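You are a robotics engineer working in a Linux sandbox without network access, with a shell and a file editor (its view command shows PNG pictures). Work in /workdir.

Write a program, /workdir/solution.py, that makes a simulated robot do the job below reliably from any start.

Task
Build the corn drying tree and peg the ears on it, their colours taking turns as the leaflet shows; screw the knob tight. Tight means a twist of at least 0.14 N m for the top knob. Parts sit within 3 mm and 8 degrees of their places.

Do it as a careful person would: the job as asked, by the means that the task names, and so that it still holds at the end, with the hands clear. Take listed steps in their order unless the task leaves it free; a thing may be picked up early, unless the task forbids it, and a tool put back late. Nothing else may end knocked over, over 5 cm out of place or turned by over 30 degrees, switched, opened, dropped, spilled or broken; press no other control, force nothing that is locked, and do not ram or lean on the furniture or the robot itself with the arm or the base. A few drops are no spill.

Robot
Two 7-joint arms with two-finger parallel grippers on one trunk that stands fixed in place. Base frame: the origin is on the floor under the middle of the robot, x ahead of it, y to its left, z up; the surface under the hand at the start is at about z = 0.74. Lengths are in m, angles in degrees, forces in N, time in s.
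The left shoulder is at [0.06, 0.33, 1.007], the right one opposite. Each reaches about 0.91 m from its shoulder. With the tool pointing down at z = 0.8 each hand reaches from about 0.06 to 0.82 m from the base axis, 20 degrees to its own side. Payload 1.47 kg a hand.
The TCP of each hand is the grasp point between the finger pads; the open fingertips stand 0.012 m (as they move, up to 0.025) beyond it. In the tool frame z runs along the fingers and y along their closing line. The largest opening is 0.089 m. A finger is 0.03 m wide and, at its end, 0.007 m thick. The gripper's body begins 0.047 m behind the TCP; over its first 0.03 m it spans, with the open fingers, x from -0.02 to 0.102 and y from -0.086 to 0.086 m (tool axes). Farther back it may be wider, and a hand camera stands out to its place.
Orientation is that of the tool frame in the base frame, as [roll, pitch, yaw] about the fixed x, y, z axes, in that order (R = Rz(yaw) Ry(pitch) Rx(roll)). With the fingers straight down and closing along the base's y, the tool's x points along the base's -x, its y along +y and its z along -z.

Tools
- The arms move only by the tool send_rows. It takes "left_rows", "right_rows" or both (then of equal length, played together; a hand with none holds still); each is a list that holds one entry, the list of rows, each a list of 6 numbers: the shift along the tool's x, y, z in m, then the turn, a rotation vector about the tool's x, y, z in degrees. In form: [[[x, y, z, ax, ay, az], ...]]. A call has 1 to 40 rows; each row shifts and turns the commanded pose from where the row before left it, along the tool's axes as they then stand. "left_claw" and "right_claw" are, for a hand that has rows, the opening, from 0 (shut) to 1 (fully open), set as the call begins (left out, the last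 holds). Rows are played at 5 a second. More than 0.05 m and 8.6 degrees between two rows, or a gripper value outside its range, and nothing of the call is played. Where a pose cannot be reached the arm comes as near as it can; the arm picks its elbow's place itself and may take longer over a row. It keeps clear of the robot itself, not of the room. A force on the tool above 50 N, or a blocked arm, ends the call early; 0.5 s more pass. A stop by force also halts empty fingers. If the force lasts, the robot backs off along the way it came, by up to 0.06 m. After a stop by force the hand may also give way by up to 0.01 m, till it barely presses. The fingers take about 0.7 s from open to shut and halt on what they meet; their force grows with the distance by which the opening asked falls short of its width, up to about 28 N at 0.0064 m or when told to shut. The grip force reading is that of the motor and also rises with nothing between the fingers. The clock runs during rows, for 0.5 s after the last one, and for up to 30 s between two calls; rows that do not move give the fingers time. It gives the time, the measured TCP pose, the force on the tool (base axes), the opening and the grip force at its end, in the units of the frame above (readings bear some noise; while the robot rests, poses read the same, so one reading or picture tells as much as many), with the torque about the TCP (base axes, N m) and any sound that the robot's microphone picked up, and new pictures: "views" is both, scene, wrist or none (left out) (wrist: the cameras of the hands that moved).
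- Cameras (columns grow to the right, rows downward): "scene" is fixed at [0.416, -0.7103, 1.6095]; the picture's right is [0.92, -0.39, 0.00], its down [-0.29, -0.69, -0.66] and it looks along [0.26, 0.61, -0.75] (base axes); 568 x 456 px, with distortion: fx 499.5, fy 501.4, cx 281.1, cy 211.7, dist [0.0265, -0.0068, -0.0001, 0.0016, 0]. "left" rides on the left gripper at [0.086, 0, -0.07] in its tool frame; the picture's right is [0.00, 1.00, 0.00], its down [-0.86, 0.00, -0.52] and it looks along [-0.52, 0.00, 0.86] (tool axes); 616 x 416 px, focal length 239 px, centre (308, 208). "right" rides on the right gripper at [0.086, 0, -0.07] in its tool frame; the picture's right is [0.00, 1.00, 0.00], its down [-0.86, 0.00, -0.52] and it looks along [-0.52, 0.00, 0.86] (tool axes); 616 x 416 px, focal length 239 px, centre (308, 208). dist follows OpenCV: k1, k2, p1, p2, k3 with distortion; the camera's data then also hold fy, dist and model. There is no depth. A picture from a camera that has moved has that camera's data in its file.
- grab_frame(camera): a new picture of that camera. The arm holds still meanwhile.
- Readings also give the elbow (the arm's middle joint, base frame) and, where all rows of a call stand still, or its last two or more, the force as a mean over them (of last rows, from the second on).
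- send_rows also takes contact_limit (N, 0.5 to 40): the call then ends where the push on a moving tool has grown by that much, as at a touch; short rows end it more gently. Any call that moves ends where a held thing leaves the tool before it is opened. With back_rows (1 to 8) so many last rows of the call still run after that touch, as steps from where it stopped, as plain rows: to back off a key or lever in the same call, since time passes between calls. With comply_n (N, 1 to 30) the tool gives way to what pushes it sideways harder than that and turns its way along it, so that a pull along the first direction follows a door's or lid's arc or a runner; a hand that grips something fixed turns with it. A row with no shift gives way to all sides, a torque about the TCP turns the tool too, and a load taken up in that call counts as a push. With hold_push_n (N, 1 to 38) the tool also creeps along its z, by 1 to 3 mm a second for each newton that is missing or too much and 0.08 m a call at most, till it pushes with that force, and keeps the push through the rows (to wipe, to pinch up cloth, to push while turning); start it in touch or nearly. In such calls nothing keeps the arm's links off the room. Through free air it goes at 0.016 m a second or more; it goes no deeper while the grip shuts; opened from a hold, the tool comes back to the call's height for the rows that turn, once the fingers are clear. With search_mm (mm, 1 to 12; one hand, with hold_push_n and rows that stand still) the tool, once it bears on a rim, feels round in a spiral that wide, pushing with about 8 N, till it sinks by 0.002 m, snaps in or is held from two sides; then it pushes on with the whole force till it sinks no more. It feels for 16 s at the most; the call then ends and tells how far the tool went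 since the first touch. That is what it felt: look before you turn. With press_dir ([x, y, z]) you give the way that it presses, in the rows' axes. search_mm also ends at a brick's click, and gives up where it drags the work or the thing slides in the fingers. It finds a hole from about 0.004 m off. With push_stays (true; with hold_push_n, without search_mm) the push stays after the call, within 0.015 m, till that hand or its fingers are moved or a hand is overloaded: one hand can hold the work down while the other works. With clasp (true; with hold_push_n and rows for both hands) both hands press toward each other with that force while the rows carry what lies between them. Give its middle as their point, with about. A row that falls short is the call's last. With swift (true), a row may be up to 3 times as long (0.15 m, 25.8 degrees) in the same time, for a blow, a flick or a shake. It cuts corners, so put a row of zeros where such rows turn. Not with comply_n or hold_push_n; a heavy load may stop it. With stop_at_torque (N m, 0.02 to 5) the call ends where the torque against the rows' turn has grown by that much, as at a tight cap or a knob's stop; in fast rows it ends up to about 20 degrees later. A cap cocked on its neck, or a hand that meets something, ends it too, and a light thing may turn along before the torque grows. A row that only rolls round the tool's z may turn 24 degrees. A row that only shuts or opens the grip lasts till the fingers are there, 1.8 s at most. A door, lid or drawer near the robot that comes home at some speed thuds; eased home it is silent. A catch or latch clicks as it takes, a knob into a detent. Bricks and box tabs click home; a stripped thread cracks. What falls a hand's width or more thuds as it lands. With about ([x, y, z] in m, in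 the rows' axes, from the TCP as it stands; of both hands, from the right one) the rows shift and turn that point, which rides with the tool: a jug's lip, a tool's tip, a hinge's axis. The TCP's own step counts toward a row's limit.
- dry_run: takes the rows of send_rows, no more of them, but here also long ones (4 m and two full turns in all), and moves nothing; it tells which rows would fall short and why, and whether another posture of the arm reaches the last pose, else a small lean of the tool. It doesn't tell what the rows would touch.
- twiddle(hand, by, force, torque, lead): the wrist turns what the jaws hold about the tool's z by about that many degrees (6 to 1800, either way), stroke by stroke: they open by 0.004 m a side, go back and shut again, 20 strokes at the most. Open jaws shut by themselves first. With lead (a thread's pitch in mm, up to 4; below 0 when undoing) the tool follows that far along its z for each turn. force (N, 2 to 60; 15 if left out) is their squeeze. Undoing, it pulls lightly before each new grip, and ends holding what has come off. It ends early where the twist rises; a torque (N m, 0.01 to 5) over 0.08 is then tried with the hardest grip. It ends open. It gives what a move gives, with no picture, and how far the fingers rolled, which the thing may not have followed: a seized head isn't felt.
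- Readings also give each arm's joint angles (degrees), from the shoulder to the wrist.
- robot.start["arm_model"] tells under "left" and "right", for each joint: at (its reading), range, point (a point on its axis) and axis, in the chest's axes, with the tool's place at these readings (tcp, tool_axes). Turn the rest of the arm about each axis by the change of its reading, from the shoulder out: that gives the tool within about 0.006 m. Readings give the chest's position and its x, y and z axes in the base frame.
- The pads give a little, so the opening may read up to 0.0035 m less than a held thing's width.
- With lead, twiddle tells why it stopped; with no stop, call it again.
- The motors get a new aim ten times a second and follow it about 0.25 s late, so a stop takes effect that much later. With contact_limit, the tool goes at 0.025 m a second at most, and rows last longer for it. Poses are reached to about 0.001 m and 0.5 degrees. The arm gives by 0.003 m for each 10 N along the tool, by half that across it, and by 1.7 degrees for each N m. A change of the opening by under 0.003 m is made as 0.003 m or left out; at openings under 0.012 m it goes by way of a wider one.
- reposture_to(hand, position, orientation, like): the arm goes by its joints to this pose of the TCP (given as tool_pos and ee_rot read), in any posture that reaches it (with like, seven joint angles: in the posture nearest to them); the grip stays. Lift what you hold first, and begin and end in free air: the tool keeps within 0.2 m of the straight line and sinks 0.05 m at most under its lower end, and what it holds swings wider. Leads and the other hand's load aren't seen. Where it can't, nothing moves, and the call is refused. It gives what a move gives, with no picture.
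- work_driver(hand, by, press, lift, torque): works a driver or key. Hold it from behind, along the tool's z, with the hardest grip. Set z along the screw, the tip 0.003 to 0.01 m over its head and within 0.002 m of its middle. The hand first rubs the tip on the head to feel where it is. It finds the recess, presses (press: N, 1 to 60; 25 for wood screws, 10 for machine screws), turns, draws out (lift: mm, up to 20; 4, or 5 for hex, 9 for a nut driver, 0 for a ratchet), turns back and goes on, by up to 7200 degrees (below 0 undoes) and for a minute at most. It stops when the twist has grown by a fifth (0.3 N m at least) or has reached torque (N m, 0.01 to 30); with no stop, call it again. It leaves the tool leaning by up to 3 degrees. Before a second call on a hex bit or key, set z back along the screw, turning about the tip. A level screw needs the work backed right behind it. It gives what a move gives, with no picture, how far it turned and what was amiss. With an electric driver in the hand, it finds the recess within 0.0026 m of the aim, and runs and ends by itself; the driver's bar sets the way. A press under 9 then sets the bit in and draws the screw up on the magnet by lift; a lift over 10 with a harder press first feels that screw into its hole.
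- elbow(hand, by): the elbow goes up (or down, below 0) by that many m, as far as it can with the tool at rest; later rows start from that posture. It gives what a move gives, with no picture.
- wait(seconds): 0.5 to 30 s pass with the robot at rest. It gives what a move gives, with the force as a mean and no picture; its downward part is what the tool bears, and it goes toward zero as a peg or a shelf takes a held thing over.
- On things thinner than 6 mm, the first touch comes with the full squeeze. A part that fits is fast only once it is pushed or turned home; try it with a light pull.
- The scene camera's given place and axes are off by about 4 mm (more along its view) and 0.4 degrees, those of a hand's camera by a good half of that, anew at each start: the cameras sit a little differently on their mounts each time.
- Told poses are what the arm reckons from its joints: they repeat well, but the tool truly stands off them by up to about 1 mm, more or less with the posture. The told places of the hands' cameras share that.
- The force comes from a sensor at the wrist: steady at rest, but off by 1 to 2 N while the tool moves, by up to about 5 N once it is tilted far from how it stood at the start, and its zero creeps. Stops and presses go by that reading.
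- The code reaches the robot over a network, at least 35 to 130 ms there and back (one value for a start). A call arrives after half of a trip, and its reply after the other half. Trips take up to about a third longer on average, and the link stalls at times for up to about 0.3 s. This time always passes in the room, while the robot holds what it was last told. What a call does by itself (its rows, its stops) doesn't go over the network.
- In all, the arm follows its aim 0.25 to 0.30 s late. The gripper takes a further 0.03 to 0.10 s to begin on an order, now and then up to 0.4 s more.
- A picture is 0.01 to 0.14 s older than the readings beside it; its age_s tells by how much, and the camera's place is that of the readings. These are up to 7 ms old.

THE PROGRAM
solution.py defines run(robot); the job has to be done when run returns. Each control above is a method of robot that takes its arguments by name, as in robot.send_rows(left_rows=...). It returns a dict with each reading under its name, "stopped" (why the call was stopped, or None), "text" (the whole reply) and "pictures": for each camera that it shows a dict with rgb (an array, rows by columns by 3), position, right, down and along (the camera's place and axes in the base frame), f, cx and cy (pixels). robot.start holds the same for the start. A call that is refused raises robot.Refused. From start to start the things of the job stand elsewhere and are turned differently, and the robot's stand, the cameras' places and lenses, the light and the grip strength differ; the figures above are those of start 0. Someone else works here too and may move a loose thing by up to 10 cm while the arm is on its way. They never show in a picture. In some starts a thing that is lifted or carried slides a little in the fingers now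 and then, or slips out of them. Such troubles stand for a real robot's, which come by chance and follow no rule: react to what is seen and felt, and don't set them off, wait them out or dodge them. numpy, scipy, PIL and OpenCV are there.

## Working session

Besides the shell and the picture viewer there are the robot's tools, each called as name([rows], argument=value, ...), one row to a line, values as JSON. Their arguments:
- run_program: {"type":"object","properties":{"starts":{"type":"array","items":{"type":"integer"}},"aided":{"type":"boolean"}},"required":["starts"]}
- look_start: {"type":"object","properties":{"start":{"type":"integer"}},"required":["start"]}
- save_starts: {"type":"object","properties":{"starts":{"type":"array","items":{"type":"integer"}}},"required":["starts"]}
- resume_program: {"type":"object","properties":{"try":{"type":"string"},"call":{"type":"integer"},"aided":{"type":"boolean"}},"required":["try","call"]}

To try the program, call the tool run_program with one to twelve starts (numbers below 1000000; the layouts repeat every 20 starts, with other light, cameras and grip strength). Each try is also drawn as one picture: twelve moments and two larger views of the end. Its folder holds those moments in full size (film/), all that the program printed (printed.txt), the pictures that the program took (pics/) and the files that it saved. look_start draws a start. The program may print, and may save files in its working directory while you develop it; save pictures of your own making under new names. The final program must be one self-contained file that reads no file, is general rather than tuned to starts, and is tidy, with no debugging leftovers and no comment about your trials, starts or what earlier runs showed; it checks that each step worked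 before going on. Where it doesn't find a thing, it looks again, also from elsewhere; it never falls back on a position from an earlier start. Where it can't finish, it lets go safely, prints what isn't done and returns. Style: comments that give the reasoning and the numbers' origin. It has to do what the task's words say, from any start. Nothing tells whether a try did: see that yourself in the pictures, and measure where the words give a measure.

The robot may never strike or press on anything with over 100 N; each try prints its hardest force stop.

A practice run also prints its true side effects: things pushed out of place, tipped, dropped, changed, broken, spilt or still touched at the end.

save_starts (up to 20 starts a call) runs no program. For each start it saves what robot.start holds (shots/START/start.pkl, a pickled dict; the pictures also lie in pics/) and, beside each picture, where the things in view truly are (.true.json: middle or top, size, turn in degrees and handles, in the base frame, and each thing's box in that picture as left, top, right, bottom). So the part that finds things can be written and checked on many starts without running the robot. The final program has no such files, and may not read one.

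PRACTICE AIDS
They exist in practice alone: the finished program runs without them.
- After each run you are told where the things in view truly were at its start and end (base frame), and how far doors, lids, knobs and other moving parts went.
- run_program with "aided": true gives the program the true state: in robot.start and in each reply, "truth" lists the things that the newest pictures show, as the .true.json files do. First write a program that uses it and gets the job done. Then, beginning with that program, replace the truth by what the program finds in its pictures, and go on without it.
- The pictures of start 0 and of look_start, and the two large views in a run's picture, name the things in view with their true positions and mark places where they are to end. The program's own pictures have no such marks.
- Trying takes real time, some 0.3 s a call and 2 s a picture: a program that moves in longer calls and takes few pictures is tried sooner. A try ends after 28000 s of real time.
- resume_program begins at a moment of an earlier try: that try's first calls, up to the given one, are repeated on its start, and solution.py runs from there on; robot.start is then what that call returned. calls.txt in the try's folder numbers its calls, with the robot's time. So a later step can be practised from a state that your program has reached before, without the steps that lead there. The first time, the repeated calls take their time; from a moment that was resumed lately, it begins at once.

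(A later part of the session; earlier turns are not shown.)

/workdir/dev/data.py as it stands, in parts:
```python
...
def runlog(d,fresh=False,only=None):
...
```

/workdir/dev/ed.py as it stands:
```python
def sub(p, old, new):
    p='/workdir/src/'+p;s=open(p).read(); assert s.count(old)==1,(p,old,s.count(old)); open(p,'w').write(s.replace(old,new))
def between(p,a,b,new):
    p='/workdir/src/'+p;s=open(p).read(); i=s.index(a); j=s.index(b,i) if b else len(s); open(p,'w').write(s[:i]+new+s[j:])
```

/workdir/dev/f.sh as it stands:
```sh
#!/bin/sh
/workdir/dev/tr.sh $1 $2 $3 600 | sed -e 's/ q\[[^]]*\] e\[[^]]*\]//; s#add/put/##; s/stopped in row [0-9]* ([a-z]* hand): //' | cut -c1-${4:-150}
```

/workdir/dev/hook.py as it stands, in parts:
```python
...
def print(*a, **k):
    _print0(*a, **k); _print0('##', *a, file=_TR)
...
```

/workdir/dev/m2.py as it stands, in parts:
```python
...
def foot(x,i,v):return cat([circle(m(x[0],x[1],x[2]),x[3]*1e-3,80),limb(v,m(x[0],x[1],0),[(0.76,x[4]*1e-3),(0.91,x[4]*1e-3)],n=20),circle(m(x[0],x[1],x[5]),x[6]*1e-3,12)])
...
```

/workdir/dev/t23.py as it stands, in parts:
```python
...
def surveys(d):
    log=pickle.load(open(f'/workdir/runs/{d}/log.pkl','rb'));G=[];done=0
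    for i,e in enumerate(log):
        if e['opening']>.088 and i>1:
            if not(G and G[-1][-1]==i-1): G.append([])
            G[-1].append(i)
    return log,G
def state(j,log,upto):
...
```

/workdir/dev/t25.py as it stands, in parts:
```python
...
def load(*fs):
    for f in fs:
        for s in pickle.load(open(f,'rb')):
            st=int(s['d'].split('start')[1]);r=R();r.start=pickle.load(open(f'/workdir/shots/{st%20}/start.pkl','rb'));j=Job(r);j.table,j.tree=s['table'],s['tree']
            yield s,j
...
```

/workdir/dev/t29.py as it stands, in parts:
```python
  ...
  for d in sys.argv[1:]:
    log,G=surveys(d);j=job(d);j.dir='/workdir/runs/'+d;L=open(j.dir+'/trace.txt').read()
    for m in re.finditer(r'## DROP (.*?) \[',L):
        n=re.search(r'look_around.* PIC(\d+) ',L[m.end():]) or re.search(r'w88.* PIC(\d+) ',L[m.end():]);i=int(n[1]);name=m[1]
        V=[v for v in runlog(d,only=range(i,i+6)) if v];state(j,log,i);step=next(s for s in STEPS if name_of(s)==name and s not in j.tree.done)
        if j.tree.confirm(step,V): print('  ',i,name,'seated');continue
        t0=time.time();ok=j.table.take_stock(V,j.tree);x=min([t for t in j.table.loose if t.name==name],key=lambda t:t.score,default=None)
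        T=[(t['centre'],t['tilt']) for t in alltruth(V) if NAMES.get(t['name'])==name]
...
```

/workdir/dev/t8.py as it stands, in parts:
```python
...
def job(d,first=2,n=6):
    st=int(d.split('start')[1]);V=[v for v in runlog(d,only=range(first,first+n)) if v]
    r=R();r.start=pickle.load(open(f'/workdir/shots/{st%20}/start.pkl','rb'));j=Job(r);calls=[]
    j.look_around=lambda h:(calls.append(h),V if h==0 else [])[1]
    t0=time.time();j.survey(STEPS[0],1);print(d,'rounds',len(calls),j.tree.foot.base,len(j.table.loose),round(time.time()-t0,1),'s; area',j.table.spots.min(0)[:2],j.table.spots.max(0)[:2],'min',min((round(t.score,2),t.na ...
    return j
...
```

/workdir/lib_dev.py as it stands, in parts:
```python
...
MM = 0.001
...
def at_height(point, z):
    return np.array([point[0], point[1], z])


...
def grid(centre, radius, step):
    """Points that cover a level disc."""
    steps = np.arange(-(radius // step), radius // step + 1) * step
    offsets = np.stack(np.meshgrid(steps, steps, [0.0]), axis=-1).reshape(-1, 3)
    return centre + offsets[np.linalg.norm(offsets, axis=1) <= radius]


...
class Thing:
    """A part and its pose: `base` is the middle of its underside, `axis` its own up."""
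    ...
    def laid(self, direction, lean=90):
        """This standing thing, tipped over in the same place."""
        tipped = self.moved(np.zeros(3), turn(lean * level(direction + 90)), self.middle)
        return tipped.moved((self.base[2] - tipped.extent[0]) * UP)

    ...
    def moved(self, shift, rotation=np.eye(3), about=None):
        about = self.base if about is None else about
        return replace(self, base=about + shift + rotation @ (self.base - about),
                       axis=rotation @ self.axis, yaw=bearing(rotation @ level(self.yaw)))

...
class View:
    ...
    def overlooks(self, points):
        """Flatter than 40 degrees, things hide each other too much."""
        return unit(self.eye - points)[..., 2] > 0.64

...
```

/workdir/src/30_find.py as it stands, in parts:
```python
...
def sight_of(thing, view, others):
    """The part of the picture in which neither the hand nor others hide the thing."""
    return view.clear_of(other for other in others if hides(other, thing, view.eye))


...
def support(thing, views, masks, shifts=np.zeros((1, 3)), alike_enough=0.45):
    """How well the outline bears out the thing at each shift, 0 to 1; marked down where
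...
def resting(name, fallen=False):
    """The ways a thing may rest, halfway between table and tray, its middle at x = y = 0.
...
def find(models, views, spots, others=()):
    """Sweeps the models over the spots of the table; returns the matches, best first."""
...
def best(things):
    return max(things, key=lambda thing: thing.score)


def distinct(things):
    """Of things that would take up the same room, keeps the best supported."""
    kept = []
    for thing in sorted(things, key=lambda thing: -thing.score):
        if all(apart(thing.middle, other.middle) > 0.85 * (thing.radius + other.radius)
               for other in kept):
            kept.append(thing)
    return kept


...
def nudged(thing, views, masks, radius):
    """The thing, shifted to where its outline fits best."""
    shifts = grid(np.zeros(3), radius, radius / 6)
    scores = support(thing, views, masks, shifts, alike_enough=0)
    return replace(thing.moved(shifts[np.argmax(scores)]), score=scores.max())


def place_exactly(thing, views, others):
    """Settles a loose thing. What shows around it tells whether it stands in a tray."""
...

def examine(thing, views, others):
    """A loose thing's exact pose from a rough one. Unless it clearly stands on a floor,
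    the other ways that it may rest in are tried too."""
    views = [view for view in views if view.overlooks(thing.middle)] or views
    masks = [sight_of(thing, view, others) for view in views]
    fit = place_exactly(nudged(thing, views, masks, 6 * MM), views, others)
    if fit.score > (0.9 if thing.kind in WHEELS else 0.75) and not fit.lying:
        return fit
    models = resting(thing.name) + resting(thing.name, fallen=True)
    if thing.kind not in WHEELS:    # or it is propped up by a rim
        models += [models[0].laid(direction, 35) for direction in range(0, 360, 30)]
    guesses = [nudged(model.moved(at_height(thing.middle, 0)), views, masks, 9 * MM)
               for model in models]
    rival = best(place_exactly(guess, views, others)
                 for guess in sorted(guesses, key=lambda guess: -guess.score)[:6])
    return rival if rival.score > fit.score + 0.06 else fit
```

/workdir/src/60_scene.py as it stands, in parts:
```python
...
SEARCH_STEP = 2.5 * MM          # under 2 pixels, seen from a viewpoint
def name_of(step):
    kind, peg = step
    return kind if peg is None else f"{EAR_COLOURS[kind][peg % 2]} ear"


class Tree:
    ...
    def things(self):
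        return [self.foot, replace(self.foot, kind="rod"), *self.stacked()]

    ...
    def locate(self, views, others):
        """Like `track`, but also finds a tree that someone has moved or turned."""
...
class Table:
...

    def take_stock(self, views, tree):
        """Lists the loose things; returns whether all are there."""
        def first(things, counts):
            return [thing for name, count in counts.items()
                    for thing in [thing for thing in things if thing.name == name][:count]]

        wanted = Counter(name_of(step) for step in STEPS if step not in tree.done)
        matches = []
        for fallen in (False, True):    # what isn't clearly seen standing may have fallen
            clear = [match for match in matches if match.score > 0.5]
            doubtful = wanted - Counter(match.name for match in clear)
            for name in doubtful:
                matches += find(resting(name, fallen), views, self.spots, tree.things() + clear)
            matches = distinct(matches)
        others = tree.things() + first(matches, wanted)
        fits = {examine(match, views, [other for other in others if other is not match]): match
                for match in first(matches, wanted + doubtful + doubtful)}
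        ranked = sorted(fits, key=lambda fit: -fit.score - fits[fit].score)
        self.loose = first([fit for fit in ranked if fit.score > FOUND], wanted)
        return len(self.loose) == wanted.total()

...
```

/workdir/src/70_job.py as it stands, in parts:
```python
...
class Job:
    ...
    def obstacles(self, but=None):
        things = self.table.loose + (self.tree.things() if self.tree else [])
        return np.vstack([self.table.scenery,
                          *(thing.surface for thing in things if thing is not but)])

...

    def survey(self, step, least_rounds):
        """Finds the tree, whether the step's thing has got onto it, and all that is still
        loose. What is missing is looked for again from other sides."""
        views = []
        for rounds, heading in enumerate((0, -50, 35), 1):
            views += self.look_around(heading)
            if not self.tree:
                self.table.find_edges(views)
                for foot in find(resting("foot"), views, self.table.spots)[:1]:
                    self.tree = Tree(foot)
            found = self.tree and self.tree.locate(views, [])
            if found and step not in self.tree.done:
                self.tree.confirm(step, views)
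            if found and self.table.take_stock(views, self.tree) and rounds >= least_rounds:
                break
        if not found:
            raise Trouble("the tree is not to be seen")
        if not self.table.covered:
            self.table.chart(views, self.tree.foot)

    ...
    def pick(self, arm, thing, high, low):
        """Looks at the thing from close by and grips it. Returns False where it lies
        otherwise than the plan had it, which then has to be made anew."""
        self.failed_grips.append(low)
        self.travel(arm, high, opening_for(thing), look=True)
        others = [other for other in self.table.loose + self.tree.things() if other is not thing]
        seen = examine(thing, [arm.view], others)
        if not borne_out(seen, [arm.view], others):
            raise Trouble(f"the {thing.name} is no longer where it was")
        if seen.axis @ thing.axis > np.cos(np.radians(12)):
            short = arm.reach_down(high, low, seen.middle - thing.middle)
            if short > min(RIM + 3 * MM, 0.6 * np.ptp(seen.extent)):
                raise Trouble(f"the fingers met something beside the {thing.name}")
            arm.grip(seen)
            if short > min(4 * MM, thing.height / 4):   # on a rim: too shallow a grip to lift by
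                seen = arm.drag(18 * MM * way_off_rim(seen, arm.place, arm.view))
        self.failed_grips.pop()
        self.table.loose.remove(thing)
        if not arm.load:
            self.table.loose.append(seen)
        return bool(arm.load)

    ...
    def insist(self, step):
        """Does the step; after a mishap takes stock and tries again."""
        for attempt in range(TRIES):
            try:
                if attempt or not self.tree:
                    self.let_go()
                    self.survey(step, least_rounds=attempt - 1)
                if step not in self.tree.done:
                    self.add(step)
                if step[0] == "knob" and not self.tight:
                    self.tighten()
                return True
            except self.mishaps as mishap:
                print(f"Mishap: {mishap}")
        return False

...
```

View /workdir/v/a.png

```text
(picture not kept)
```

```bash
cd /workdir && c(){ sed -e 's/ q\[[^]]*\] e\[[^]]*\]//; s#add/put/##; s/stopped in row [0-9]* ([a-z]* hand): //' | cut -c1-150; }; grep -B42 -m1 "cannot be put" runs/013_start100/trace.txt | head -34 | c; echo ...; sed -n '/cannot be put/,$p' runs/013_start100/trace.txt | grep -v "w88\|s0\.[0-6]\|fit track" | c | head -48
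```

```text
      fit place_exactly cream ear [526.9 359.3 751.8] d[-1.1  1.7 -0.2] ax[ 1.6 -2.5] yaw0.0 s0.75 n1
      fit place_exactly cream ear [517.5 372.2 749. ] d[ 0.1 -2.7 -1.7] ax[ 16.3 -23. ] yaw5.7 s0.84 n1
      fit place_exactly cream ear [521.4 329.6 756.3] d[-0.6 -0.7 -1. ] ax[ 0.8 57.3] yaw-0.8 s0.48 n1
      fit place_exactly cream ear [521.6 393.1 758.1] d[-0.4 -0.7  0.9] ax[  0.1 -57.3] yaw0.1 s0.45 n1
      fit place_exactly cream ear [508.3 368.7 750.7] d[ 0.6  2.  -0.1] ax[ 27.1 -18.4] yaw4.2 s0.48 n1
804.3 l travel/go/_move1/move [526.5 360.  848.2] h-55 t0 w40.9 F[1.1 0.1 0.2] Tz0.0 PIC88 
      fit place_exactly cream ear [512.  379.7 750.5] d[-2.6  2.5  1.5] ax[ 19.6 -26.2] yaw6.2 s0.74 n1
      fit place_exactly cream ear [526.1 360.2 740. ] d[-0.4  0.8  0. ] ax[0. 0.] yaw0.0 s0.76 n1
      fit place_exactly cream ear [527.8 357.3 751.9] d[-3.2  3.9 -0.1] ax[ 4.  -4.5] yaw0.2 s0.64 n1
      fit place_exactly cream ear [510.7 382.8 752.4] d[-2.2  1.6  1.7] ax[ 20.8 -30.4] yaw6.1 s0.68 n1
      fit place_exactly cream ear [508.7 385.3 762.1] d[-0.5 -3.1  4.8] ax[ 31.3 -47.3] yaw33.5 s0.30 n1
      fit place_exactly cream ear [508.2 389.6 755.4] d[-2.6 -0.4 -1.8] ax[ 20.7 -53.3] yaw21.2 s0.50 n1
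      fit place_exactly cream ear [540.3 338.8 749.7] d[ 0.1  2.7 -1. ] ax[-16.2  25.4] yaw5.2 s0.32 n1
808.7 l bring_closer/pick/reach_down/feel [522.3 366.2 769.5] h-55 t0 w40.9 F[ 1.1 -0.1  0. ] Tz0.0  
809.7 l bring_closer/pick/grip/set_opening [522.5 366.2 769.8] h-55 t0 w29.5 F[1.2 0.  0.5] Tz0.0  
814.5 l travel/go/_move1/move [601.1  57.7 844.6] h-80 t35 w29.5 F[ 1.6 -0.1 -0.2] Tz-0.11 PIC89 
      fit exactly cream ear [602.6  59.1 818.8] d[ 1.9 -1.6 -0.2] ax[-2.4  1.3] yaw-14.8 s0.41 n1
      fit exactly cream ear [601.   55.8 819.4] d[-0.5 -0.8  0.1] ax[-0.9  8. ] yaw-14.7 s0.50 n1
818.2 l set_down/put/lower/feel [601.5  57.3 776.2] h-80 t35 w29.5 F[ 1.7  0.3 -0.1] Tz-0.13  
819.9 l set_down/put/lower/feel [600.7  57.1 769.7] h-80 t35 w29.5 F[1.5 0.3 0.6] Tz-0.12  the force on the tool changed by as much as was asked; the 
821.0 l set_down/put/release/set_opening [600.8  57.1 769.7] h-80 t35 w40.3 F[ 1.8  0.  -0.4] Tz-0.14  
822.8 l put/withdraw/_move1/move [601.5  57.5 856.4] h-80 t35 w40.3 F[ 1.5 -0.2 -0.4] Tz-0.11 PIC90 
829.3 l rest/go/_move1/move [ 459.5  350.2 1029.7] h0 t0 w40.3 F[ 1.1  0.  -0.3] Tz-0.01  
834.2 r travel/go/_move1/move [600.   60.6 845.8] h110 t0 w40.3 F[-0.7  0.4  0.4] Tz0.01 PIC91 
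      fit place_exactly cream ear [599.9  61.7 744. ] d[ 0.9 -0.3  0. ] ax[0. 0.] yaw-14.9 s0.30 n1
      fit place_exactly cream ear [601.9  92.1 755.6] d[ 0.4  0.4 -1.6] ax[ -2.6 -57.2] yaw-2.6 s0.70 n1
      fit place_exactly cream ear [600.2  76.  750.7] d[ 1.7 -0.7 -0. ] ax[ -1.9 -32.3] yaw-0.8 s0.48 n1
      fit place_exactly cream ear [600.7  36.5 751.7] d[-0.8  2.3 -5.5] ax[-0.2 56.4] yaw0.3 s0.57 n1
      fit place_exactly cream ear [594.9  35.9 757.8] d[ 3.1 -0.9  0.6] ax[11.2 56.2] yaw-11.3 s0.59 n1
      fit place_exactly cream ear [602.7  73.5 750.9] d[-1.9  2.3  0.2] ax[-13.1 -30.8] yaw-3.0 s0.44 n1
      fit place_exactly cream ear [608.3  91.6 754.5] d[ 0.1 -0.6 -2.7] ax[-13.3 -55.5] yaw-13.4 s0.55 n1
869.1 r rest/go/_move1/move [ 339.9 -359.3 1029. ] h0 t0 w40.3 F[-0.8  0.4  0.3] Tz0.01  
873.6 l travel/go/_move1/move [600.9  62.4 847.3] h88 t-10 w40.3 F[ 1.  -0.3  0.6] Tz-0.03 PIC92 
      fit place_exactly cream ear [602.7  95.4 754. ] d[-0.2 -0.7 -1.6] ax[ -2.2 -56.9] yaw-2.2 s0.48 n1
...
## Mishap: the cream ear cannot be put in place with this grip
884.8 l travel/go/_move1/move [601.3  61.6 845. ] h60 t-14 w30.4 F[ 1.   0.2 -0.1] Tz-0.02 PIC93 
888.5 l set_down/put/lower/feel [601.6  62.1 776.5] h60 t-14 w30.4 F[ 1.2 -0.5 -0.2] Tz-0.04  
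889.7 l set_down/put/lower/feel [601.9  62.  774.4] h60 t-14 w30.4 F[ 0.3 -0.2  1.3] Tz-0.01  the force on the tool changed by as much as was asked; t
890.7 l set_down/put/release/set_opening [601.1  63.3 774.6] h60 t-14 w40.3 F[ 0.8 -0.5 -0.1] Tz-0.03  
892.2 l put/withdraw/_move1/move [601.4  63.3 822.9] h60 t-14 w40.3 F[ 0.6  0.  -0.3] Tz-0.01 PIC94 
      fit place_exactly cream ear [592.2  38.7 758.1] d[ 1.6 -0.3  0.9] ax[26.3 50.7] yaw-27.4 s0.72 n6
      fit place_exactly cream ear [592.3  38.8 758.3] d[ 0.6 -1.2  1. ] ax[26.3 50.7] yaw-27.4 s0.72 n6
      fit place_exactly cream ear [592.6  38.7 758.4] d[-6.7  3.3  1.1] ax[25.6 51. ] yaw-26.6 s0.73 n6
942.6 l travel/go/_move1/move [605.6  64.8 846.3] h-118 t58 w40.9 F[ 1.8 -0.6 -0.7] Tz-0.2 PIC101 
943.8 l travel/go/keep_elbow_up/command [605.6  64.3 847.2] h-118 t58 w40.9 F[ 2.  -1.  -0.7] Tz-0.25  left hand out of reach, approached as far as th
      fit place_exactly cream ear [592.1  39.4 760.5] d[-0.1  0.7  2.3] ax[26.3 50.1] yaw-27.7 s0.79 n1
      fit place_exactly cream ear [592.2  39.5 761.3] d[1.2 0.2 4.1] ax[26.4 50.3] yaw-27.7 s0.76 n1
948.1 l bring_closer/pick/reach_down/feel [605.6  66.2 769.3] h-118 t58 w40.9 F[ 1.5 -1.1 -0.7] Tz-0.2  
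949.1 l bring_closer/pick/grip/set_opening [605.5  66.3 769.3] h-117 t58 w30.1 F[ 1.9 -0.7 -0.5] Tz-0.21  
## Mishap: the cream ear cannot be put in place with this grip
955.9 l travel/go/_move1/move [598.3  56.9 843.6] h-120 t49 w30.1 F[ 1.4 -0.9 -0.8] Tz-0.16 PIC102 
      fit exactly cream ear [583.9  33.  830.6] d[-0.1  0.6  0.4] ax[29.6 49.1] yaw-31.1 s0.86 n1
959.4 l set_down/put/lower/feel [599.   56.6 776.3] h-120 t50 w30.1 F[ 1.6 -1.2 -1.2] Tz-0.19  
961.0 l set_down/put/lower/feel [599.   56.1 770.3] h-120 t50 w30.1 F[ 1.5 -0.4 -0.4] Tz-0.13  the force on the tool changed by as much as was asked; 
962.0 l set_down/put/release/set_opening [598.5  56.2 770.2] h-120 t50 w40.9 F[ 1.5 -1.2 -0.8] Tz-0.19  
963.4 l put/withdraw/_move1/move [598.5  56.7 821. ] h-120 t50 w40.9 F[ 2.  -0.8 -1.1] Tz-0.2 PIC103 
1018.7 l travel/go/_move1/move [598.1  62.  844.9] h-119 t58 w40.3 F[ 1.3 -0.9 -1.1] Tz-0.16 PIC110 
      fit place_exactly cream ear [583.   36.4 758.9] d[-1.3  0.5 -0. ] ax[29.2 48.7] yaw-30.9 s0.86 n1
      fit place_exactly cream ear [582.5  35.5 756.2] d[-0.3 -0.4 -1.1] ax[29.4 49.1] yaw-30.9 s0.81 n1
1022.9 l bring_closer/pick/reach_down/feel [598.8  62.2 769.8] h-119 t58 w40.3 F[ 1.4 -1.1 -1.1] Tz-0.17  
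1023.9 l bring_closer/pick/grip/set_opening [598.8  62.2 769.9] h-119 t58 w30.1 F[ 1.  -0.8 -1.1] Tz-0.13  
1032.8 l travel/go/_move1/move [609.2  71.2 866.3] h50 t-7 w30.1 F[ 0.3 -0.4 -0.2] Tz-0.01  
1034.8 l travel/go/_move1/move [609.3  70.9 858.8] h50 t-40 w30.1 F[ 1.2 -0.3 -1. ] Tz-0.08 PIC111 
      fit exactly cream ear [599.7  59.2 829.7] d[-0.1 -0.3 -0.5] ax[-0.4  0.6] yaw139.7 s0.88 n1
1038.3 l set_down/put/lower/feel [609.1  71.9 790.5] h50 t-39 w30.1 F[ 1.3  0.1 -0.9] Tz-0.06  
1040.5 l set_down/put/lower/feel [608.8  71.6 772.2] h50 t-39 w30.1 F[ 0.9 -0.8 -0.5] Tz-0.09  
1041.6 l set_down/put/release/set_opening [608.7  71.5 772.3] h50 t-39 w40.3 F[ 0.8 -1.  -0.4] Tz-0.09  
1043.5 l put/withdraw/_move1/move [609.4  71.4 856.7] h50 t-39 w40.3 F[ 1.  -0.6 -0.6] Tz-0.09 PIC112 
1049.6 l rest/go/_move1/move [ 459.6  349.7 1031.4] h0 t0 w40.3 F[ 0.4 -0.5  0.2] Tz-0.01  
1054.5 r travel/go/_move1/move [600.4  59.8 844.8] h105 t-0 w40.3 F[-0.2  0.2  0.7] Tz0.0 PIC113 
      fit place_exactly cream ear [599.5  60.2 740. ] d[-0.5  0.2  0. ] ax[0. 0.] yaw139.7 s0.82 n1
1058.2 r take/pick/reach_down/feel [599.8  60.6 777.6] h105 t-0 w40.3 F[-0.4  0.2  0.5] Tz0.0  
1059.3 r take/pick/grip/set_opening [599.7  60.5 778. ] h105 t-0 w30.1 F[-0.5  0.2  0.6] Tz0.0  
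1063.9 r travel/go/_move1/move [ 662.  -134.2  983.5] h20 t0 w30.1 F[-0.4  0.1  0.3] Tz-0.01 PIC114 
      fit exactly cream ear [ 662.1 -134.2  945.3] d[ 0.2  0.  -0.2] ax[0.9 0.2] yaw54.7 s0.78 n1
      fit exactly cream ear [ 662.3 -134.1  945.7] d[0.7 0.2 0.1] ax[1.3 0.3] yaw54.8 s0.78 n1
1066.8 r lower/feel [ 661.4 -134.8  935.4] h20 t1 w30.1 F[-0.5 -0.1  0.4] Tz0.0  
1070.3 r lower/feel [ 662.  -134.5  908. ] h20 t1 w30.1 F[0.3 0.  1.8] Tz0.01  the force on the tool changed by as much as was asked; the commanded po
1071.3 r release/set_opening [ 661.6 -134.5  907.6] h20 t1 w40.9 F[-0.2 -0.1  0.4] Tz0.0  
1073.0 r put/withdraw/_move1/move [ 661.6 -133.5  978.5] h20 t1 w40.9 F[-0.2  0.   0.9] Tz0.01 PIC115 
      fit confirm cream ear [ 663.2 -133.   871. ] d[1.4 1.1 0.5] ax[-1.5 -1.1] yaw-0.0 s0.83 n1
1076.6 r rest/go/_move1/move [ 339.3 -359.  1029.3] h0 t0 w40.9 F[-0.3  0.2  0.6] Tz0.01  
```

```bash
cd /workdir && cat > /tmp/e.py <<'EOF'
import sys;sys.path.insert(0,'dev')
from ed import *
between('30_find.py','def examine(',None,'''def examine(thing, views, others, may_have_fallen=False):
    """A loose thing's exact pose from a rough one. If it lies or may have fallen, the
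    other ways that it could rest in are tried too."""
    views = [view for view in views if view.overlooks(thing.middle)] or views
    masks = [sight_of(thing, view, others) for view in views]
    fit = place_exactly(nudged(thing, views, masks, 6 * MM), views, others)
    if fit.score > 0.9 or not (may_have_fallen or thing.lying):
        return fit
    models = resting(thing.name) + resting(thing.name, fallen=True)
    if thing.kind in ("short spacer", "washer", "knob"):    # so squat that a rim can prop it up
        models += [models[0].laid(direction, 35) for direction in range(0, 360, 30)]
    guesses = [nudged(model.moved(at_height(thing.middle, 0)), views, masks, 9 * MM)
               for model in models]
    rival = best(place_exactly(guess, views, others)
                 for guess in sorted(guesses, key=lambda guess: -guess.score)[:6])
    return rival if rival.score > fit.score + 0.06 else fit


''')
sub('60_scene.py','''    def take_stock(self, views, tree):
        """Lists the loose things; returns whether all are there."""''','''    def take_stock(self, views, tree, handled):
        """Lists the loose things; returns whether all are there. `handled` names the
        thing that the last mishap was with."""''')
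sub('60_scene.py','''        fits = {examine(match, views, [other for other in others if other is not match]): match
''','''        fits = {examine(match, views, without(others, match), match.name == handled): match
''')
sub('30_find.py','''def distinct(things):''','''def without(things, thing):
    return [other for other in things if other is not thing]


def distinct(things):''')
sub('70_job.py','[other for other in self.table.loose + self.tree.things() if other is not thing]','without(self.table.loose + self.tree.things(), thing)')
sub('70_job.py','''        return np.vstack([self.table.scenery,
                          *(thing.surface for thing in things if thing is not but)])''','''        return np.vstack([self.table.scenery, *(thing.surface for thing in without(things, but))])''')
sub('70_job.py','def survey(self, step, least_rounds):','def survey(self, step, mishaps):')
sub('70_job.py','''loose. What is missing is looked for again from other sides."""
        views = []
        for rounds, heading in enumerate((0, -50, 35), 1):''','''loose. Looks from further sides while something is missing, or if mishaps pile up."""
        views, handled = [], name_of(step) if mishaps else None
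        for rounds, heading in enumerate((0, -50, 35), 1):''')
sub('70_job.py','self.table.take_stock(views, self.tree) and rounds >= least_rounds','self.table.take_stock(views, self.tree, handled) and rounds >= mishaps - 1')
sub('70_job.py','self.survey(step, least_rounds=attempt - 1)','self.survey(step, attempt)')
EOF
python3 /tmp/e.py; cd dev; sed -i 's/j.survey(STEPS\[0\],1)/j.survey(STEPS[0],0)/' t8.py; sed -i 's/take_stock(V,j.tree);x=/take_stock(V,j.tree,name);x=/' t29.py; for r in 106 115 111; do sed -n '/slide_foot\/feel/,$p' ../runs/013_start$r/trace.txt | grep "fit track" | head -4 | cut -c1-120; done
cat > t32.py <<'EOF'
from t25 import *
for r in (106,115,111):
    d=f'013_start{r}';log,G=surveys(d);(_,j),=load(f'cache/{r%20:02d}.pkl');j.dir='/workdir/runs/'+d;L=open(j.dir+'/trace.txt').read()
    i0=int(re.search(r'w88.* PIC(\d+) ',L[L.rindex('## DROP'):])[1]);i=int(re.search(r'w88.* PIC(\d+) ',L[L.index('slide_foot/feel'):])[1])
    state(j,log,i0);V=[v for v in runlog(d,only=range(i,i+6)) if v];c=np.array([t['centre'] for v in V for t in v.e['truth'] if 'foot' in t['name']][0]);c[2]=.74
    V=[v for v in V if v.overlooks(c)];f=Thing('foot',c);print(r,c,len(j.tree.done),[(x.base,round(x.score,2)) for x in find(resting('foot'),V,grid(j.tree.foot.base,.16,SEARCH_STEP))],support(f,V,[v.clear for v in V]),support(f,V,[v.clear for v in V],alike_enough=0))
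    t0=time.time();print(j.tree.locate(V,[]),j.tree.foot.base,[(round(w.yaw),round(w.score,2)) for w in j.tree.wheels.values()],round(time.time()-t0))
EOF
python3 t32.py
```

```text
      fit track small wheel [606.3 -69.3 863. ] d[ 0.8 -0.3 -0. ] ax[-0.4  1.2] yaw8.6 s0.37 n1
      fit track small wheel [605.7 -70.7 863. ] d[ 0.2 -1.7  0. ] ax[-1.2  3. ] yaw-7.4 s0.26 n1
      fit track small wheel [604.7 -69.8 863. ] d[-0.8 -0.7 -0. ] ax[ 1.4 -0.4] yaw-6.6 s0.36 n6
      fit track small wheel [604.7 -69.8 863. ] d[-0.8 -0.7 -0. ] ax[ 1.4 -0.4] yaw-6.6 s0.36 n6
      fit track small wheel [ 569.1 -132.7  863. ] d[-0.4 -0.7 -0. ] ax[ 1.7 -0.3] yaw-1.8 s0.28 n1
      fit track small wheel [ 569.8 -132.8  863. ] d[ 0.3 -0.9  0. ] ax[2.5 2.7] yaw-21.5 s0.30 n1
      fit track small wheel [ 569.9 -130.1  863. ] d[ 0.3  1.9 -0. ] ax[-2.3 -3.9] yaw-21.8 s0.29 n6
      fit track small wheel [ 570.  -131.7  863.1] d[0.5 0.2 0.1] ax[ 1.6 -3.9] yaw-13.0 s0.28 n6
      fit track small wheel [651.6 -49.3 863. ] d[ 0.2 -1.1  0. ] ax[-1.9  1.5] yaw3.1 s0.22 n6
      fit track small wheel [651.6 -49.  862.9] d[ 0.2 -0.8 -0.1] ax[-1.5  0.7] yaw1.8 s0.23 n6
      fit track small wheel [651.4 -49.4 863. ] d[ 0.  -1.2 -0. ] ax[1.2 0.9] yaw1.7 s0.17 n12
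      fit track small wheel [651.4 -49.4 863. ] d[ 0.  -1.2 -0. ] ax[1.2 0.9] yaw1.7 s0.17 n12Traceback (most recent call last):
  File "/workdir/dev/t32.py", line 4, in <module>
    i0=int(re.search(r'w88.* PIC(\d+) ',L[L.rindex('## DROP'):])[1]);i=int(re.search(r'w88.* PIC(\d+) ',L[L.index('slide_foot/feel'):])[1])
                                                                           ~~~~~~~~~~~~~~~~~~~~~~~~~~~~~~~~~~~~~~~~~~~~~~~~~~~~~~~~~~~~^^^
TypeError: 'NoneType' object is not subscriptable
```

```bash
cd /workdir && ls && wc -l src/* && cat src/70_job.py
```

```text
__pycache__
build.sh
dev
lib_dev.py
pics
runs
shots
solution.py
src
start0
summ.py
v
  262 src/10_head.py
  234 src/20_view.py
  232 src/30_find.py
  243 src/40_arm.py
  163 src/50_plan.py
  192 src/60_scene.py
  356 src/70_job.py
 1682 total
# ---------------------------------------------------------------------------
# The job
# ---------------------------------------------------------------------------
# Poses of the left hand, mirrored for the right: together the viewpoints show each
# spot of the table from several sides.
VIEWPOINTS = [(0.54, 0.07, 10), (0.66, 0.3, 20), (0.4, 0.28, 5)]    # x, y, tilt
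VIEW_HEIGHT = 1.03
TWIST = 0.23                    # N m: the 0.14 asked for, and more for the wrist sensor's error
TRIES = 6


class Job:
    """The two arms at work."""

    def __init__(self, robot):
        self.mishaps = (Trouble, robot.Refused)
        self.arms = [Arm(robot, "left"), Arm(robot, "right")]
        self.table, self.tree, self.tight = Table(), None, False
        self.failed_grips = []

    # ----- moving and looking

    def obstacles(self, but=None):
        things = self.table.loose + (self.tree.things() if self.tree else [])
        return np.vstack([self.table.scenery, *(thing.surface for thing in without(things, but))])

    def go(self, arm, pose, opening=None, look=False):
        """Takes the hand over everything to the pose."""
        arm.untwist()
        start = arm.shifted(0)
        way = way_over([start, arm.eased(*start), arm.eased(*pose), pose],
                       max(opening or 0, arm.opening), self.obstacles(), arm.load)
        arm.move(*way, opening=opening, look=look)
        arm.keep_elbow_up()

    def rest(self, arm):
        if apart(arm.place, REST[arm.side]) > 0.02:
            self.go(arm, (REST[arm.side], 0, 0))

    def travel(self, arm, pose, opening=None, look=False):
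        """Like `go`, with the other hand out of the way first."""
        self.rest(self.arms[arm is self.arms[0]])
        self.go(arm, pose, opening, look)

    def look_around(self, heading):
        for arm in sorted(self.arms, key=lambda arm: abs(arm.place[1])):
            for x, y, tilt in VIEWPOINTS:
                place = np.array([x, arm.sign * y, VIEW_HEIGHT])
                self.travel(arm, (place, arm.sign * heading, tilt), FULL_OPENING, look=True)
                yield arm.view

    def survey(self, step, mishaps):
        """Finds the tree, whether the step's thing has got onto it, and all that is still
        loose. Looks from further sides while something is missing, or if mishaps pile up."""
        views, handled = [], name_of(step) if mishaps else None
        for rounds, heading in enumerate((0, -50, 35), 1):
            views += self.look_around(heading)
            if not self.tree:
                self.table.find_edges(views)
                for foot in find(resting("foot"), views, self.table.spots)[:1]:
                    self.tree = Tree(foot)
            found = self.tree and self.tree.locate(views, [])
            if found and step not in self.tree.done:
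                self.tree.confirm(step, views)
            if found and self.table.take_stock(views, self.tree, handled) and rounds >= mishaps - 1:
                break
        if not found:
            raise Trouble("the tree is not to be seen")
        if not self.table.covered:
            self.table.chart(views, self.tree.foot)

    # ----- taking and putting

    def grips(self, thing, tilts):
        """The easiest grip on the thing for each arm and tilt, as (cost, arm, thing,
        high pose, low pose)."""
        def shunned(low):       # after a grip has failed, another one is preferred
            return sum(4 for place, heading, _ in self.failed_grips
                       if apart(place, low[0]) < 15 * MM and abs(wrap(heading - low[1], 180)) < 35)

        points, grips = self.obstacles(but=thing), []
        if thing.lying:         # it can be drawn away from a low edge, see `pick`
            points = points[points[:, 2] > TABLE + RIM]
        for arm, tilt in itertools.product(self.arms, tilts):
            choices = [(shunned(low), high, low) for high, low in grasps(arm, thing, tilt)]
            grasp = easiest(arm, choices, opening_for(thing), points)
            if grasp:           # near things first, and each hand on its own side
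                cost = grasp[0] + apart(arm.place, thing.base) - 4 * arm.sign * thing.base[1]
                grips.append((cost, arm, thing, *grasp[1:]))
        return grips

    def plan(self, grips, target):
        """Of the grips, the one that brings its thing to the target most easily, or None."""
        plans = []
        for cost, arm, thing, high, low in grips:
            load = Load(thing, low[0], tool_axes(*low[1:]))
            put = placing(arm, load, target, self.obstacles(but=thing))
            if put:
                plans.append((cost + put[0], arm, thing, high, low))
        return min(plans, key=lambda plan: plan[0])[1:] if plans else None

    def pick(self, arm, thing, high, low):
        """Looks at the thing from close by and grips it. Returns False where it lies
        otherwise than the plan had it, which then has to be made anew."""
        self.failed_grips.append(low)
        self.travel(arm, high, opening_for(thing), look=True)
        others = without(self.table.loose + self.tree.things(), thing)
        seen = examine(thing, [arm.view], others)
        if not borne_out(seen, [arm.view], others):
            raise Trouble(f"the {thing.name} is no longer where it was")
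        if seen.axis @ thing.axis > np.cos(np.radians(12)):
            short = arm.reach_down(high, low, seen.middle - thing.middle)
            if short > min(RIM + 3 * MM, 0.6 * np.ptp(seen.extent)):
                raise Trouble(f"the fingers met something beside the {thing.name}")
            arm.grip(seen)
            if short > min(4 * MM, thing.height / 4):   # on a rim: too shallow a grip to lift by
                seen = arm.drag(18 * MM * way_off_rim(seen, arm.place, arm.view))
        self.failed_grips.pop()
        self.table.loose.remove(thing)
        if not arm.load:
            self.table.loose.append(seen)
        return bool(arm.load)

    def line_up(self, arm, target_now):
        """Holds the load over its target till both are seen where they are taken to be;
        returns the pose to let go in."""
        for _ in range(4):
            choice = placing(arm, arm.load, target_now(), self.obstacles())
            if not choice:
                break
            _, high, planned = choice
            self.travel(arm, high, look=True)
            held = arm.find_load()
            if target_now().pin and not self.tree.locate([arm.view], [held, *self.table.loose]):
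                raise Trouble("the tree is not where it was")
            _, low = target_now().poses(arm.load, high[1])
            if apart(low[0], planned[0]) < 6 * MM and abs(low[2] - planned[2]) < 6:
                return low
        raise Trouble(f"the {arm.load.thing.name} cannot be put in place with this grip")

    def put(self, arm, target_now):
        """Brings the load to the target, lets go and withdraws; returns it as it then stands."""
        for _ in range(3):
            pose = self.line_up(arm, target_now)
            if arm.lower(target_now(), pose):
                thing = arm.release()
                self.withdraw(arm, thing)
                return thing
            arm.move(target_now().poses(arm.load, arm.heading)[0], step=10 * MM)
        raise Trouble(f"the {arm.load.thing.name} does not go down to its seat")

    def withdraw(self, arm, thing):
        """Lifts the open fingers straight off the thing, and off the rod, and looks."""
        top = thing.extent[1]
        if apart(thing.base, self.tree.foot.base) < 20 * MM:
            top = max(top, ROD_TOP)
        rise = top + 20 * MM + finger_drop(arm.tilt) - arm.aim[2]
        arm.move(arm.shifted(max(rise, 0) * UP), step=20 * MM, look=True)

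    def routes(self, thing):
        """Halts on the table, those on the way to the tree first: a place to stand the
        thing on, or else one to lay it on before it is stood up there."""
        spots = self.table.free_spots(thing, self.obstacles(but=thing))
        spots.sort(key=lambda spot: apart(spot, thing.middle) + apart(spot, self.tree.foot.base))
        stands = [Target(replace(thing, base=spot, axis=UP)) for spot in spots]
        return [[stand] for stand in stands] + [
            [Target(stand.seat.laid(direction)), stand]
            for stand in stands for direction in range(0, 360, 30) if thing.kind not in WHEELS]

    def set_down(self, arm, halt):
        thing = self.put(arm, lambda: halt)
        self.table.loose.append(replace(halt.seat, yaw=thing.yaw))

    def bring_closer(self, things, target):
        """Takes one of the things to the first halt of a route that leads to the target;
        returns whether there is one."""
        for thing in things:
            grips = self.grips(thing, WIDE_TILTS)
            for route in self.routes(thing) if grips else []:
                plan = self.plan(grips, route[0])
                *beds, stand = route
                if (plan and self.plan(self.grips(stand.seat, TILTS), target)
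                        and all(self.plan(self.grips(bed.seat, WIDE_TILTS), stand) for bed in beds)):
                    if self.pick(*plan):
                        self.set_down(plan[0], route[0])
                    return True
        return False

    def let_go(self):
        """Leaves both hands empty, with what they held put down on the table."""
        for arm in self.arms:
            if arm.load and arm.opening < arm.load.thing.radius:
                arm.load = None
            if arm.load:
                halts = (halt for halt, *_ in self.routes(arm.load.at(arm.place, arm.axes))
                         if placing(arm, arm.load, halt, self.obstacles()))
                for halt in itertools.islice(halts, 1):
                    self.set_down(arm, halt)

    # ----- the steps

    def better_place(self, hemmed_in):
        """Where the foot can be slid to so that the arms reach all of the tree and the
        large wheel is clear of the loose things; None if it stands about as well as it can."""
        foot, (left, right) = self.tree.foot, self.arms
        later = [thing for thing in self.table.loose
                 if (thing.kind, None) not in STEPS[:2] and thing not in hemmed_in]

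        def drawback(spot):
            def gap(things):
                return min((apart(spot, thing.middle) for thing in things), default=1.0)

            # The left arm is at full stretch over the far pegs, the right one over the
            # knob. A hand needs 40 mm beside the wheel, and more for what has fallen there.
            return sum(max(excess, 0) for excess in (
                apart(spot, left.shoulder) - 0.7, apart(spot, right.shoulder) - 0.66,
                spot[1] - 0.1, 0.15 - gap(later), 0.8 * (0.2 - gap(hemmed_in))))

        def room(spot):         # along the way there; a speck or two on the chart don't count
            way = np.linspace(foot.base, spot, 6)[1:]
            return min([self.table.covered.query(way[:, :2], k=[3])[0].min(),
                        *(apart(point, thing.middle) for point in way for thing in hemmed_in)])

        worth_it = drawback(foot.base) - 12 * MM
        spots = [spot for spot in grid(foot.base, 0.15, 5 * MM)
                 if drawback(spot) < worth_it and room(spot) > foot.radius + 2 * MM]
        return min(spots, key=lambda spot: 5 * drawback(spot) + apart(spot, foot.base), default=None)

    def slide_foot(self, hemmed_in=()):
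        """Slides the foot to a better place, if any; returns whether it did. It is too heavy
        to carry. Pushed by a finger's face on its rod, and eased upward, it doesn't tip."""
        foot, opening, spot = self.tree.foot, 40 * MM, self.better_place(hemmed_in)
        bare_from = max([ROD_TOP - 66 * MM, *(thing.extent[1] for thing in self.tree.stacked())])
        if spot is None or bare_from > ROD_TOP:
            return False
        shift, points = spot - foot.base, beside(self.obstacles(), foot.base)
        for arm in reversed(self.arms):
            choices = []
            for heading, tilt in itertools.product(headings_at(arm, spot, 10), TILTS[:3]):
                high, low = ((at_height(foot.base, least_height(tilt, floor)), heading, tilt)
                             for floor in (ROD_TOP + 17 * MM, bare_from + MM))
                if arm.reaches(high[0] + shift, heading, tilt):
                    choices.append((8 * abs(level(heading) @ unit(shift)), high, low))
            choice = easiest(arm, choices, opening, np.vstack([points, self.table.scenery - shift]))
            if choice:
                break
        else:
            return False
        self.travel(arm, choice[1], opening, look=True)
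        if (not self.tree.locate([arm.view], self.table.loose)
                or apart(self.tree.foot.base, foot.base) > 5 * MM):
            raise Trouble("the foot is no longer where it was")
        arm.reach_down(*choice[1:], self.tree.foot.base - foot.base)
        arm.set_opening(0)
        if arm.opening > 4 * MM:    # sliding takes about 9 N
            arm.feel(arm.shifted(2 * MM * UP), arm.shifted(shift + 2 * MM * UP), arm.shifted(shift),
                     limit=30)
        arm.set_opening(opening)
        self.tree.shift_to(arm.place)
        self.withdraw(arm, self.tree.foot)
        if not self.tree.locate([arm.view], self.table.loose):
            raise Trouble("the foot did not come along")
        return True

    def take(self, step):
        """Gets that step's thing into a hand that can put it on the tree; returns the arm."""
        for _ in range(8):          # at worst: free of the tree and a rim, a new look, two halts
            target = self.tree.target(step)
            things = [thing for thing in self.table.loose if thing.name == name_of(step)]
            if not things:
                raise Trouble(f"no {name_of(step)} is to be seen")
            plan = self.plan([grip for thing in things if thing.lean <= UPRIGHT
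                              for grip in self.grips(thing, TILTS)], target)
            if plan and self.pick(*plan):
                return plan[0]
            if not (plan or self.bring_closer(things, target) or self.slide_foot(things)):
                break
        raise Trouble(f"no {name_of(step)} can be brought to the tree")

    def add(self, step):
        """Puts that step's thing on the tree and sees that it sits there."""
        if not self.tree.wheels:
            self.slide_foot()
        arm = self.take(step)
        thing = self.put(arm, lambda: self.tree.target(step))
        if thing.kind == "ear":     # the wheel has tipped under it
            self.tree.track([arm.view], [thing, *self.table.loose])
        if not self.tree.confirm(step, [arm.view]):
            raise Trouble(f"the {thing.name} is not seen in its seat")

    def tighten(self):
        """Screws the knob down till the wrist feels the twist, and sees that it is down."""
        knob = self.tree.target(("knob", None)).seat
        points = beside(self.obstacles(), knob.base)
        for arm in sorted(self.arms, key=lambda arm: apart(arm.place, knob.base)):
            choices = [(0.0, *poses) for poses in grasps(arm, knob, 0)]
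            grasp = easiest(arm, choices, opening_for(knob), points)
            if grasp:
                break
        else:
            raise Trouble("the knob is out of reach")
        _, high, low = grasp
        self.travel(arm, high, opening_for(knob), look=True)
        if arm.reach_down(high, low, self.tree.find_knob(arm.view).base - knob.base) > 3 * MM:
            raise Trouble("the fingers met something beside the knob")
        for _ in range(5):          # ten turns, where six take it down its thread
            arm.command("twiddle", by=720, lead=THREAD_PITCH, torque=TWIST)
            if arm.reply["stopped"]:
                break
        twisted = "torque asked" in (arm.reply["stopped"] or "")
        self.withdraw(arm, knob)
        self.tree.find_knob(arm.view)
        if not twisted or self.tree.knob_gap > 2.5 * MM:
            raise Trouble("the knob is not screwed home")
        self.tight = True

    def insist(self, step):
        """Does the step; after a mishap takes stock and tries again."""
        for attempt in range(TRIES):
            try:
                if attempt or not self.tree:
                    self.let_go()
                    self.survey(step, attempt)
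                if step not in self.tree.done:
                    self.add(step)
                if step[0] == "knob" and not self.tight:
                    self.tighten()
                return True
            except self.mishaps as mishap:
                print(f"Mishap: {mishap}")
        return False

    def work(self):
        # The tree can be built on with an ear short, but not without a part. That ear gets
        # a second turn once the others are out of the way.
        for step in STEPS + STEPS:
            if not self.insist(step) and step[1] is None:
                break
        for clear_up in (self.let_go, *(partial(self.rest, arm) for arm in self.arms)):
            try:
                clear_up()
            except self.mishaps as mishap:
                print(f"Mishap: {mishap}")
        missing = Counter(name_of(step) for step in STEPS
                          if not self.tree or step not in self.tree.done)
        if missing:
            print("Not done: the tree lacks",
                  ", ".join(f"{count} x {name}" for name, count in missing.items()))
        if not self.tight:
            print("Not done: the knob is not tight.")
        if self.tight and not missing:
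            print("Done: the tree is built, the knob is tight and all ears are pegged.")


def run(robot):
    Job(robot).work()
```

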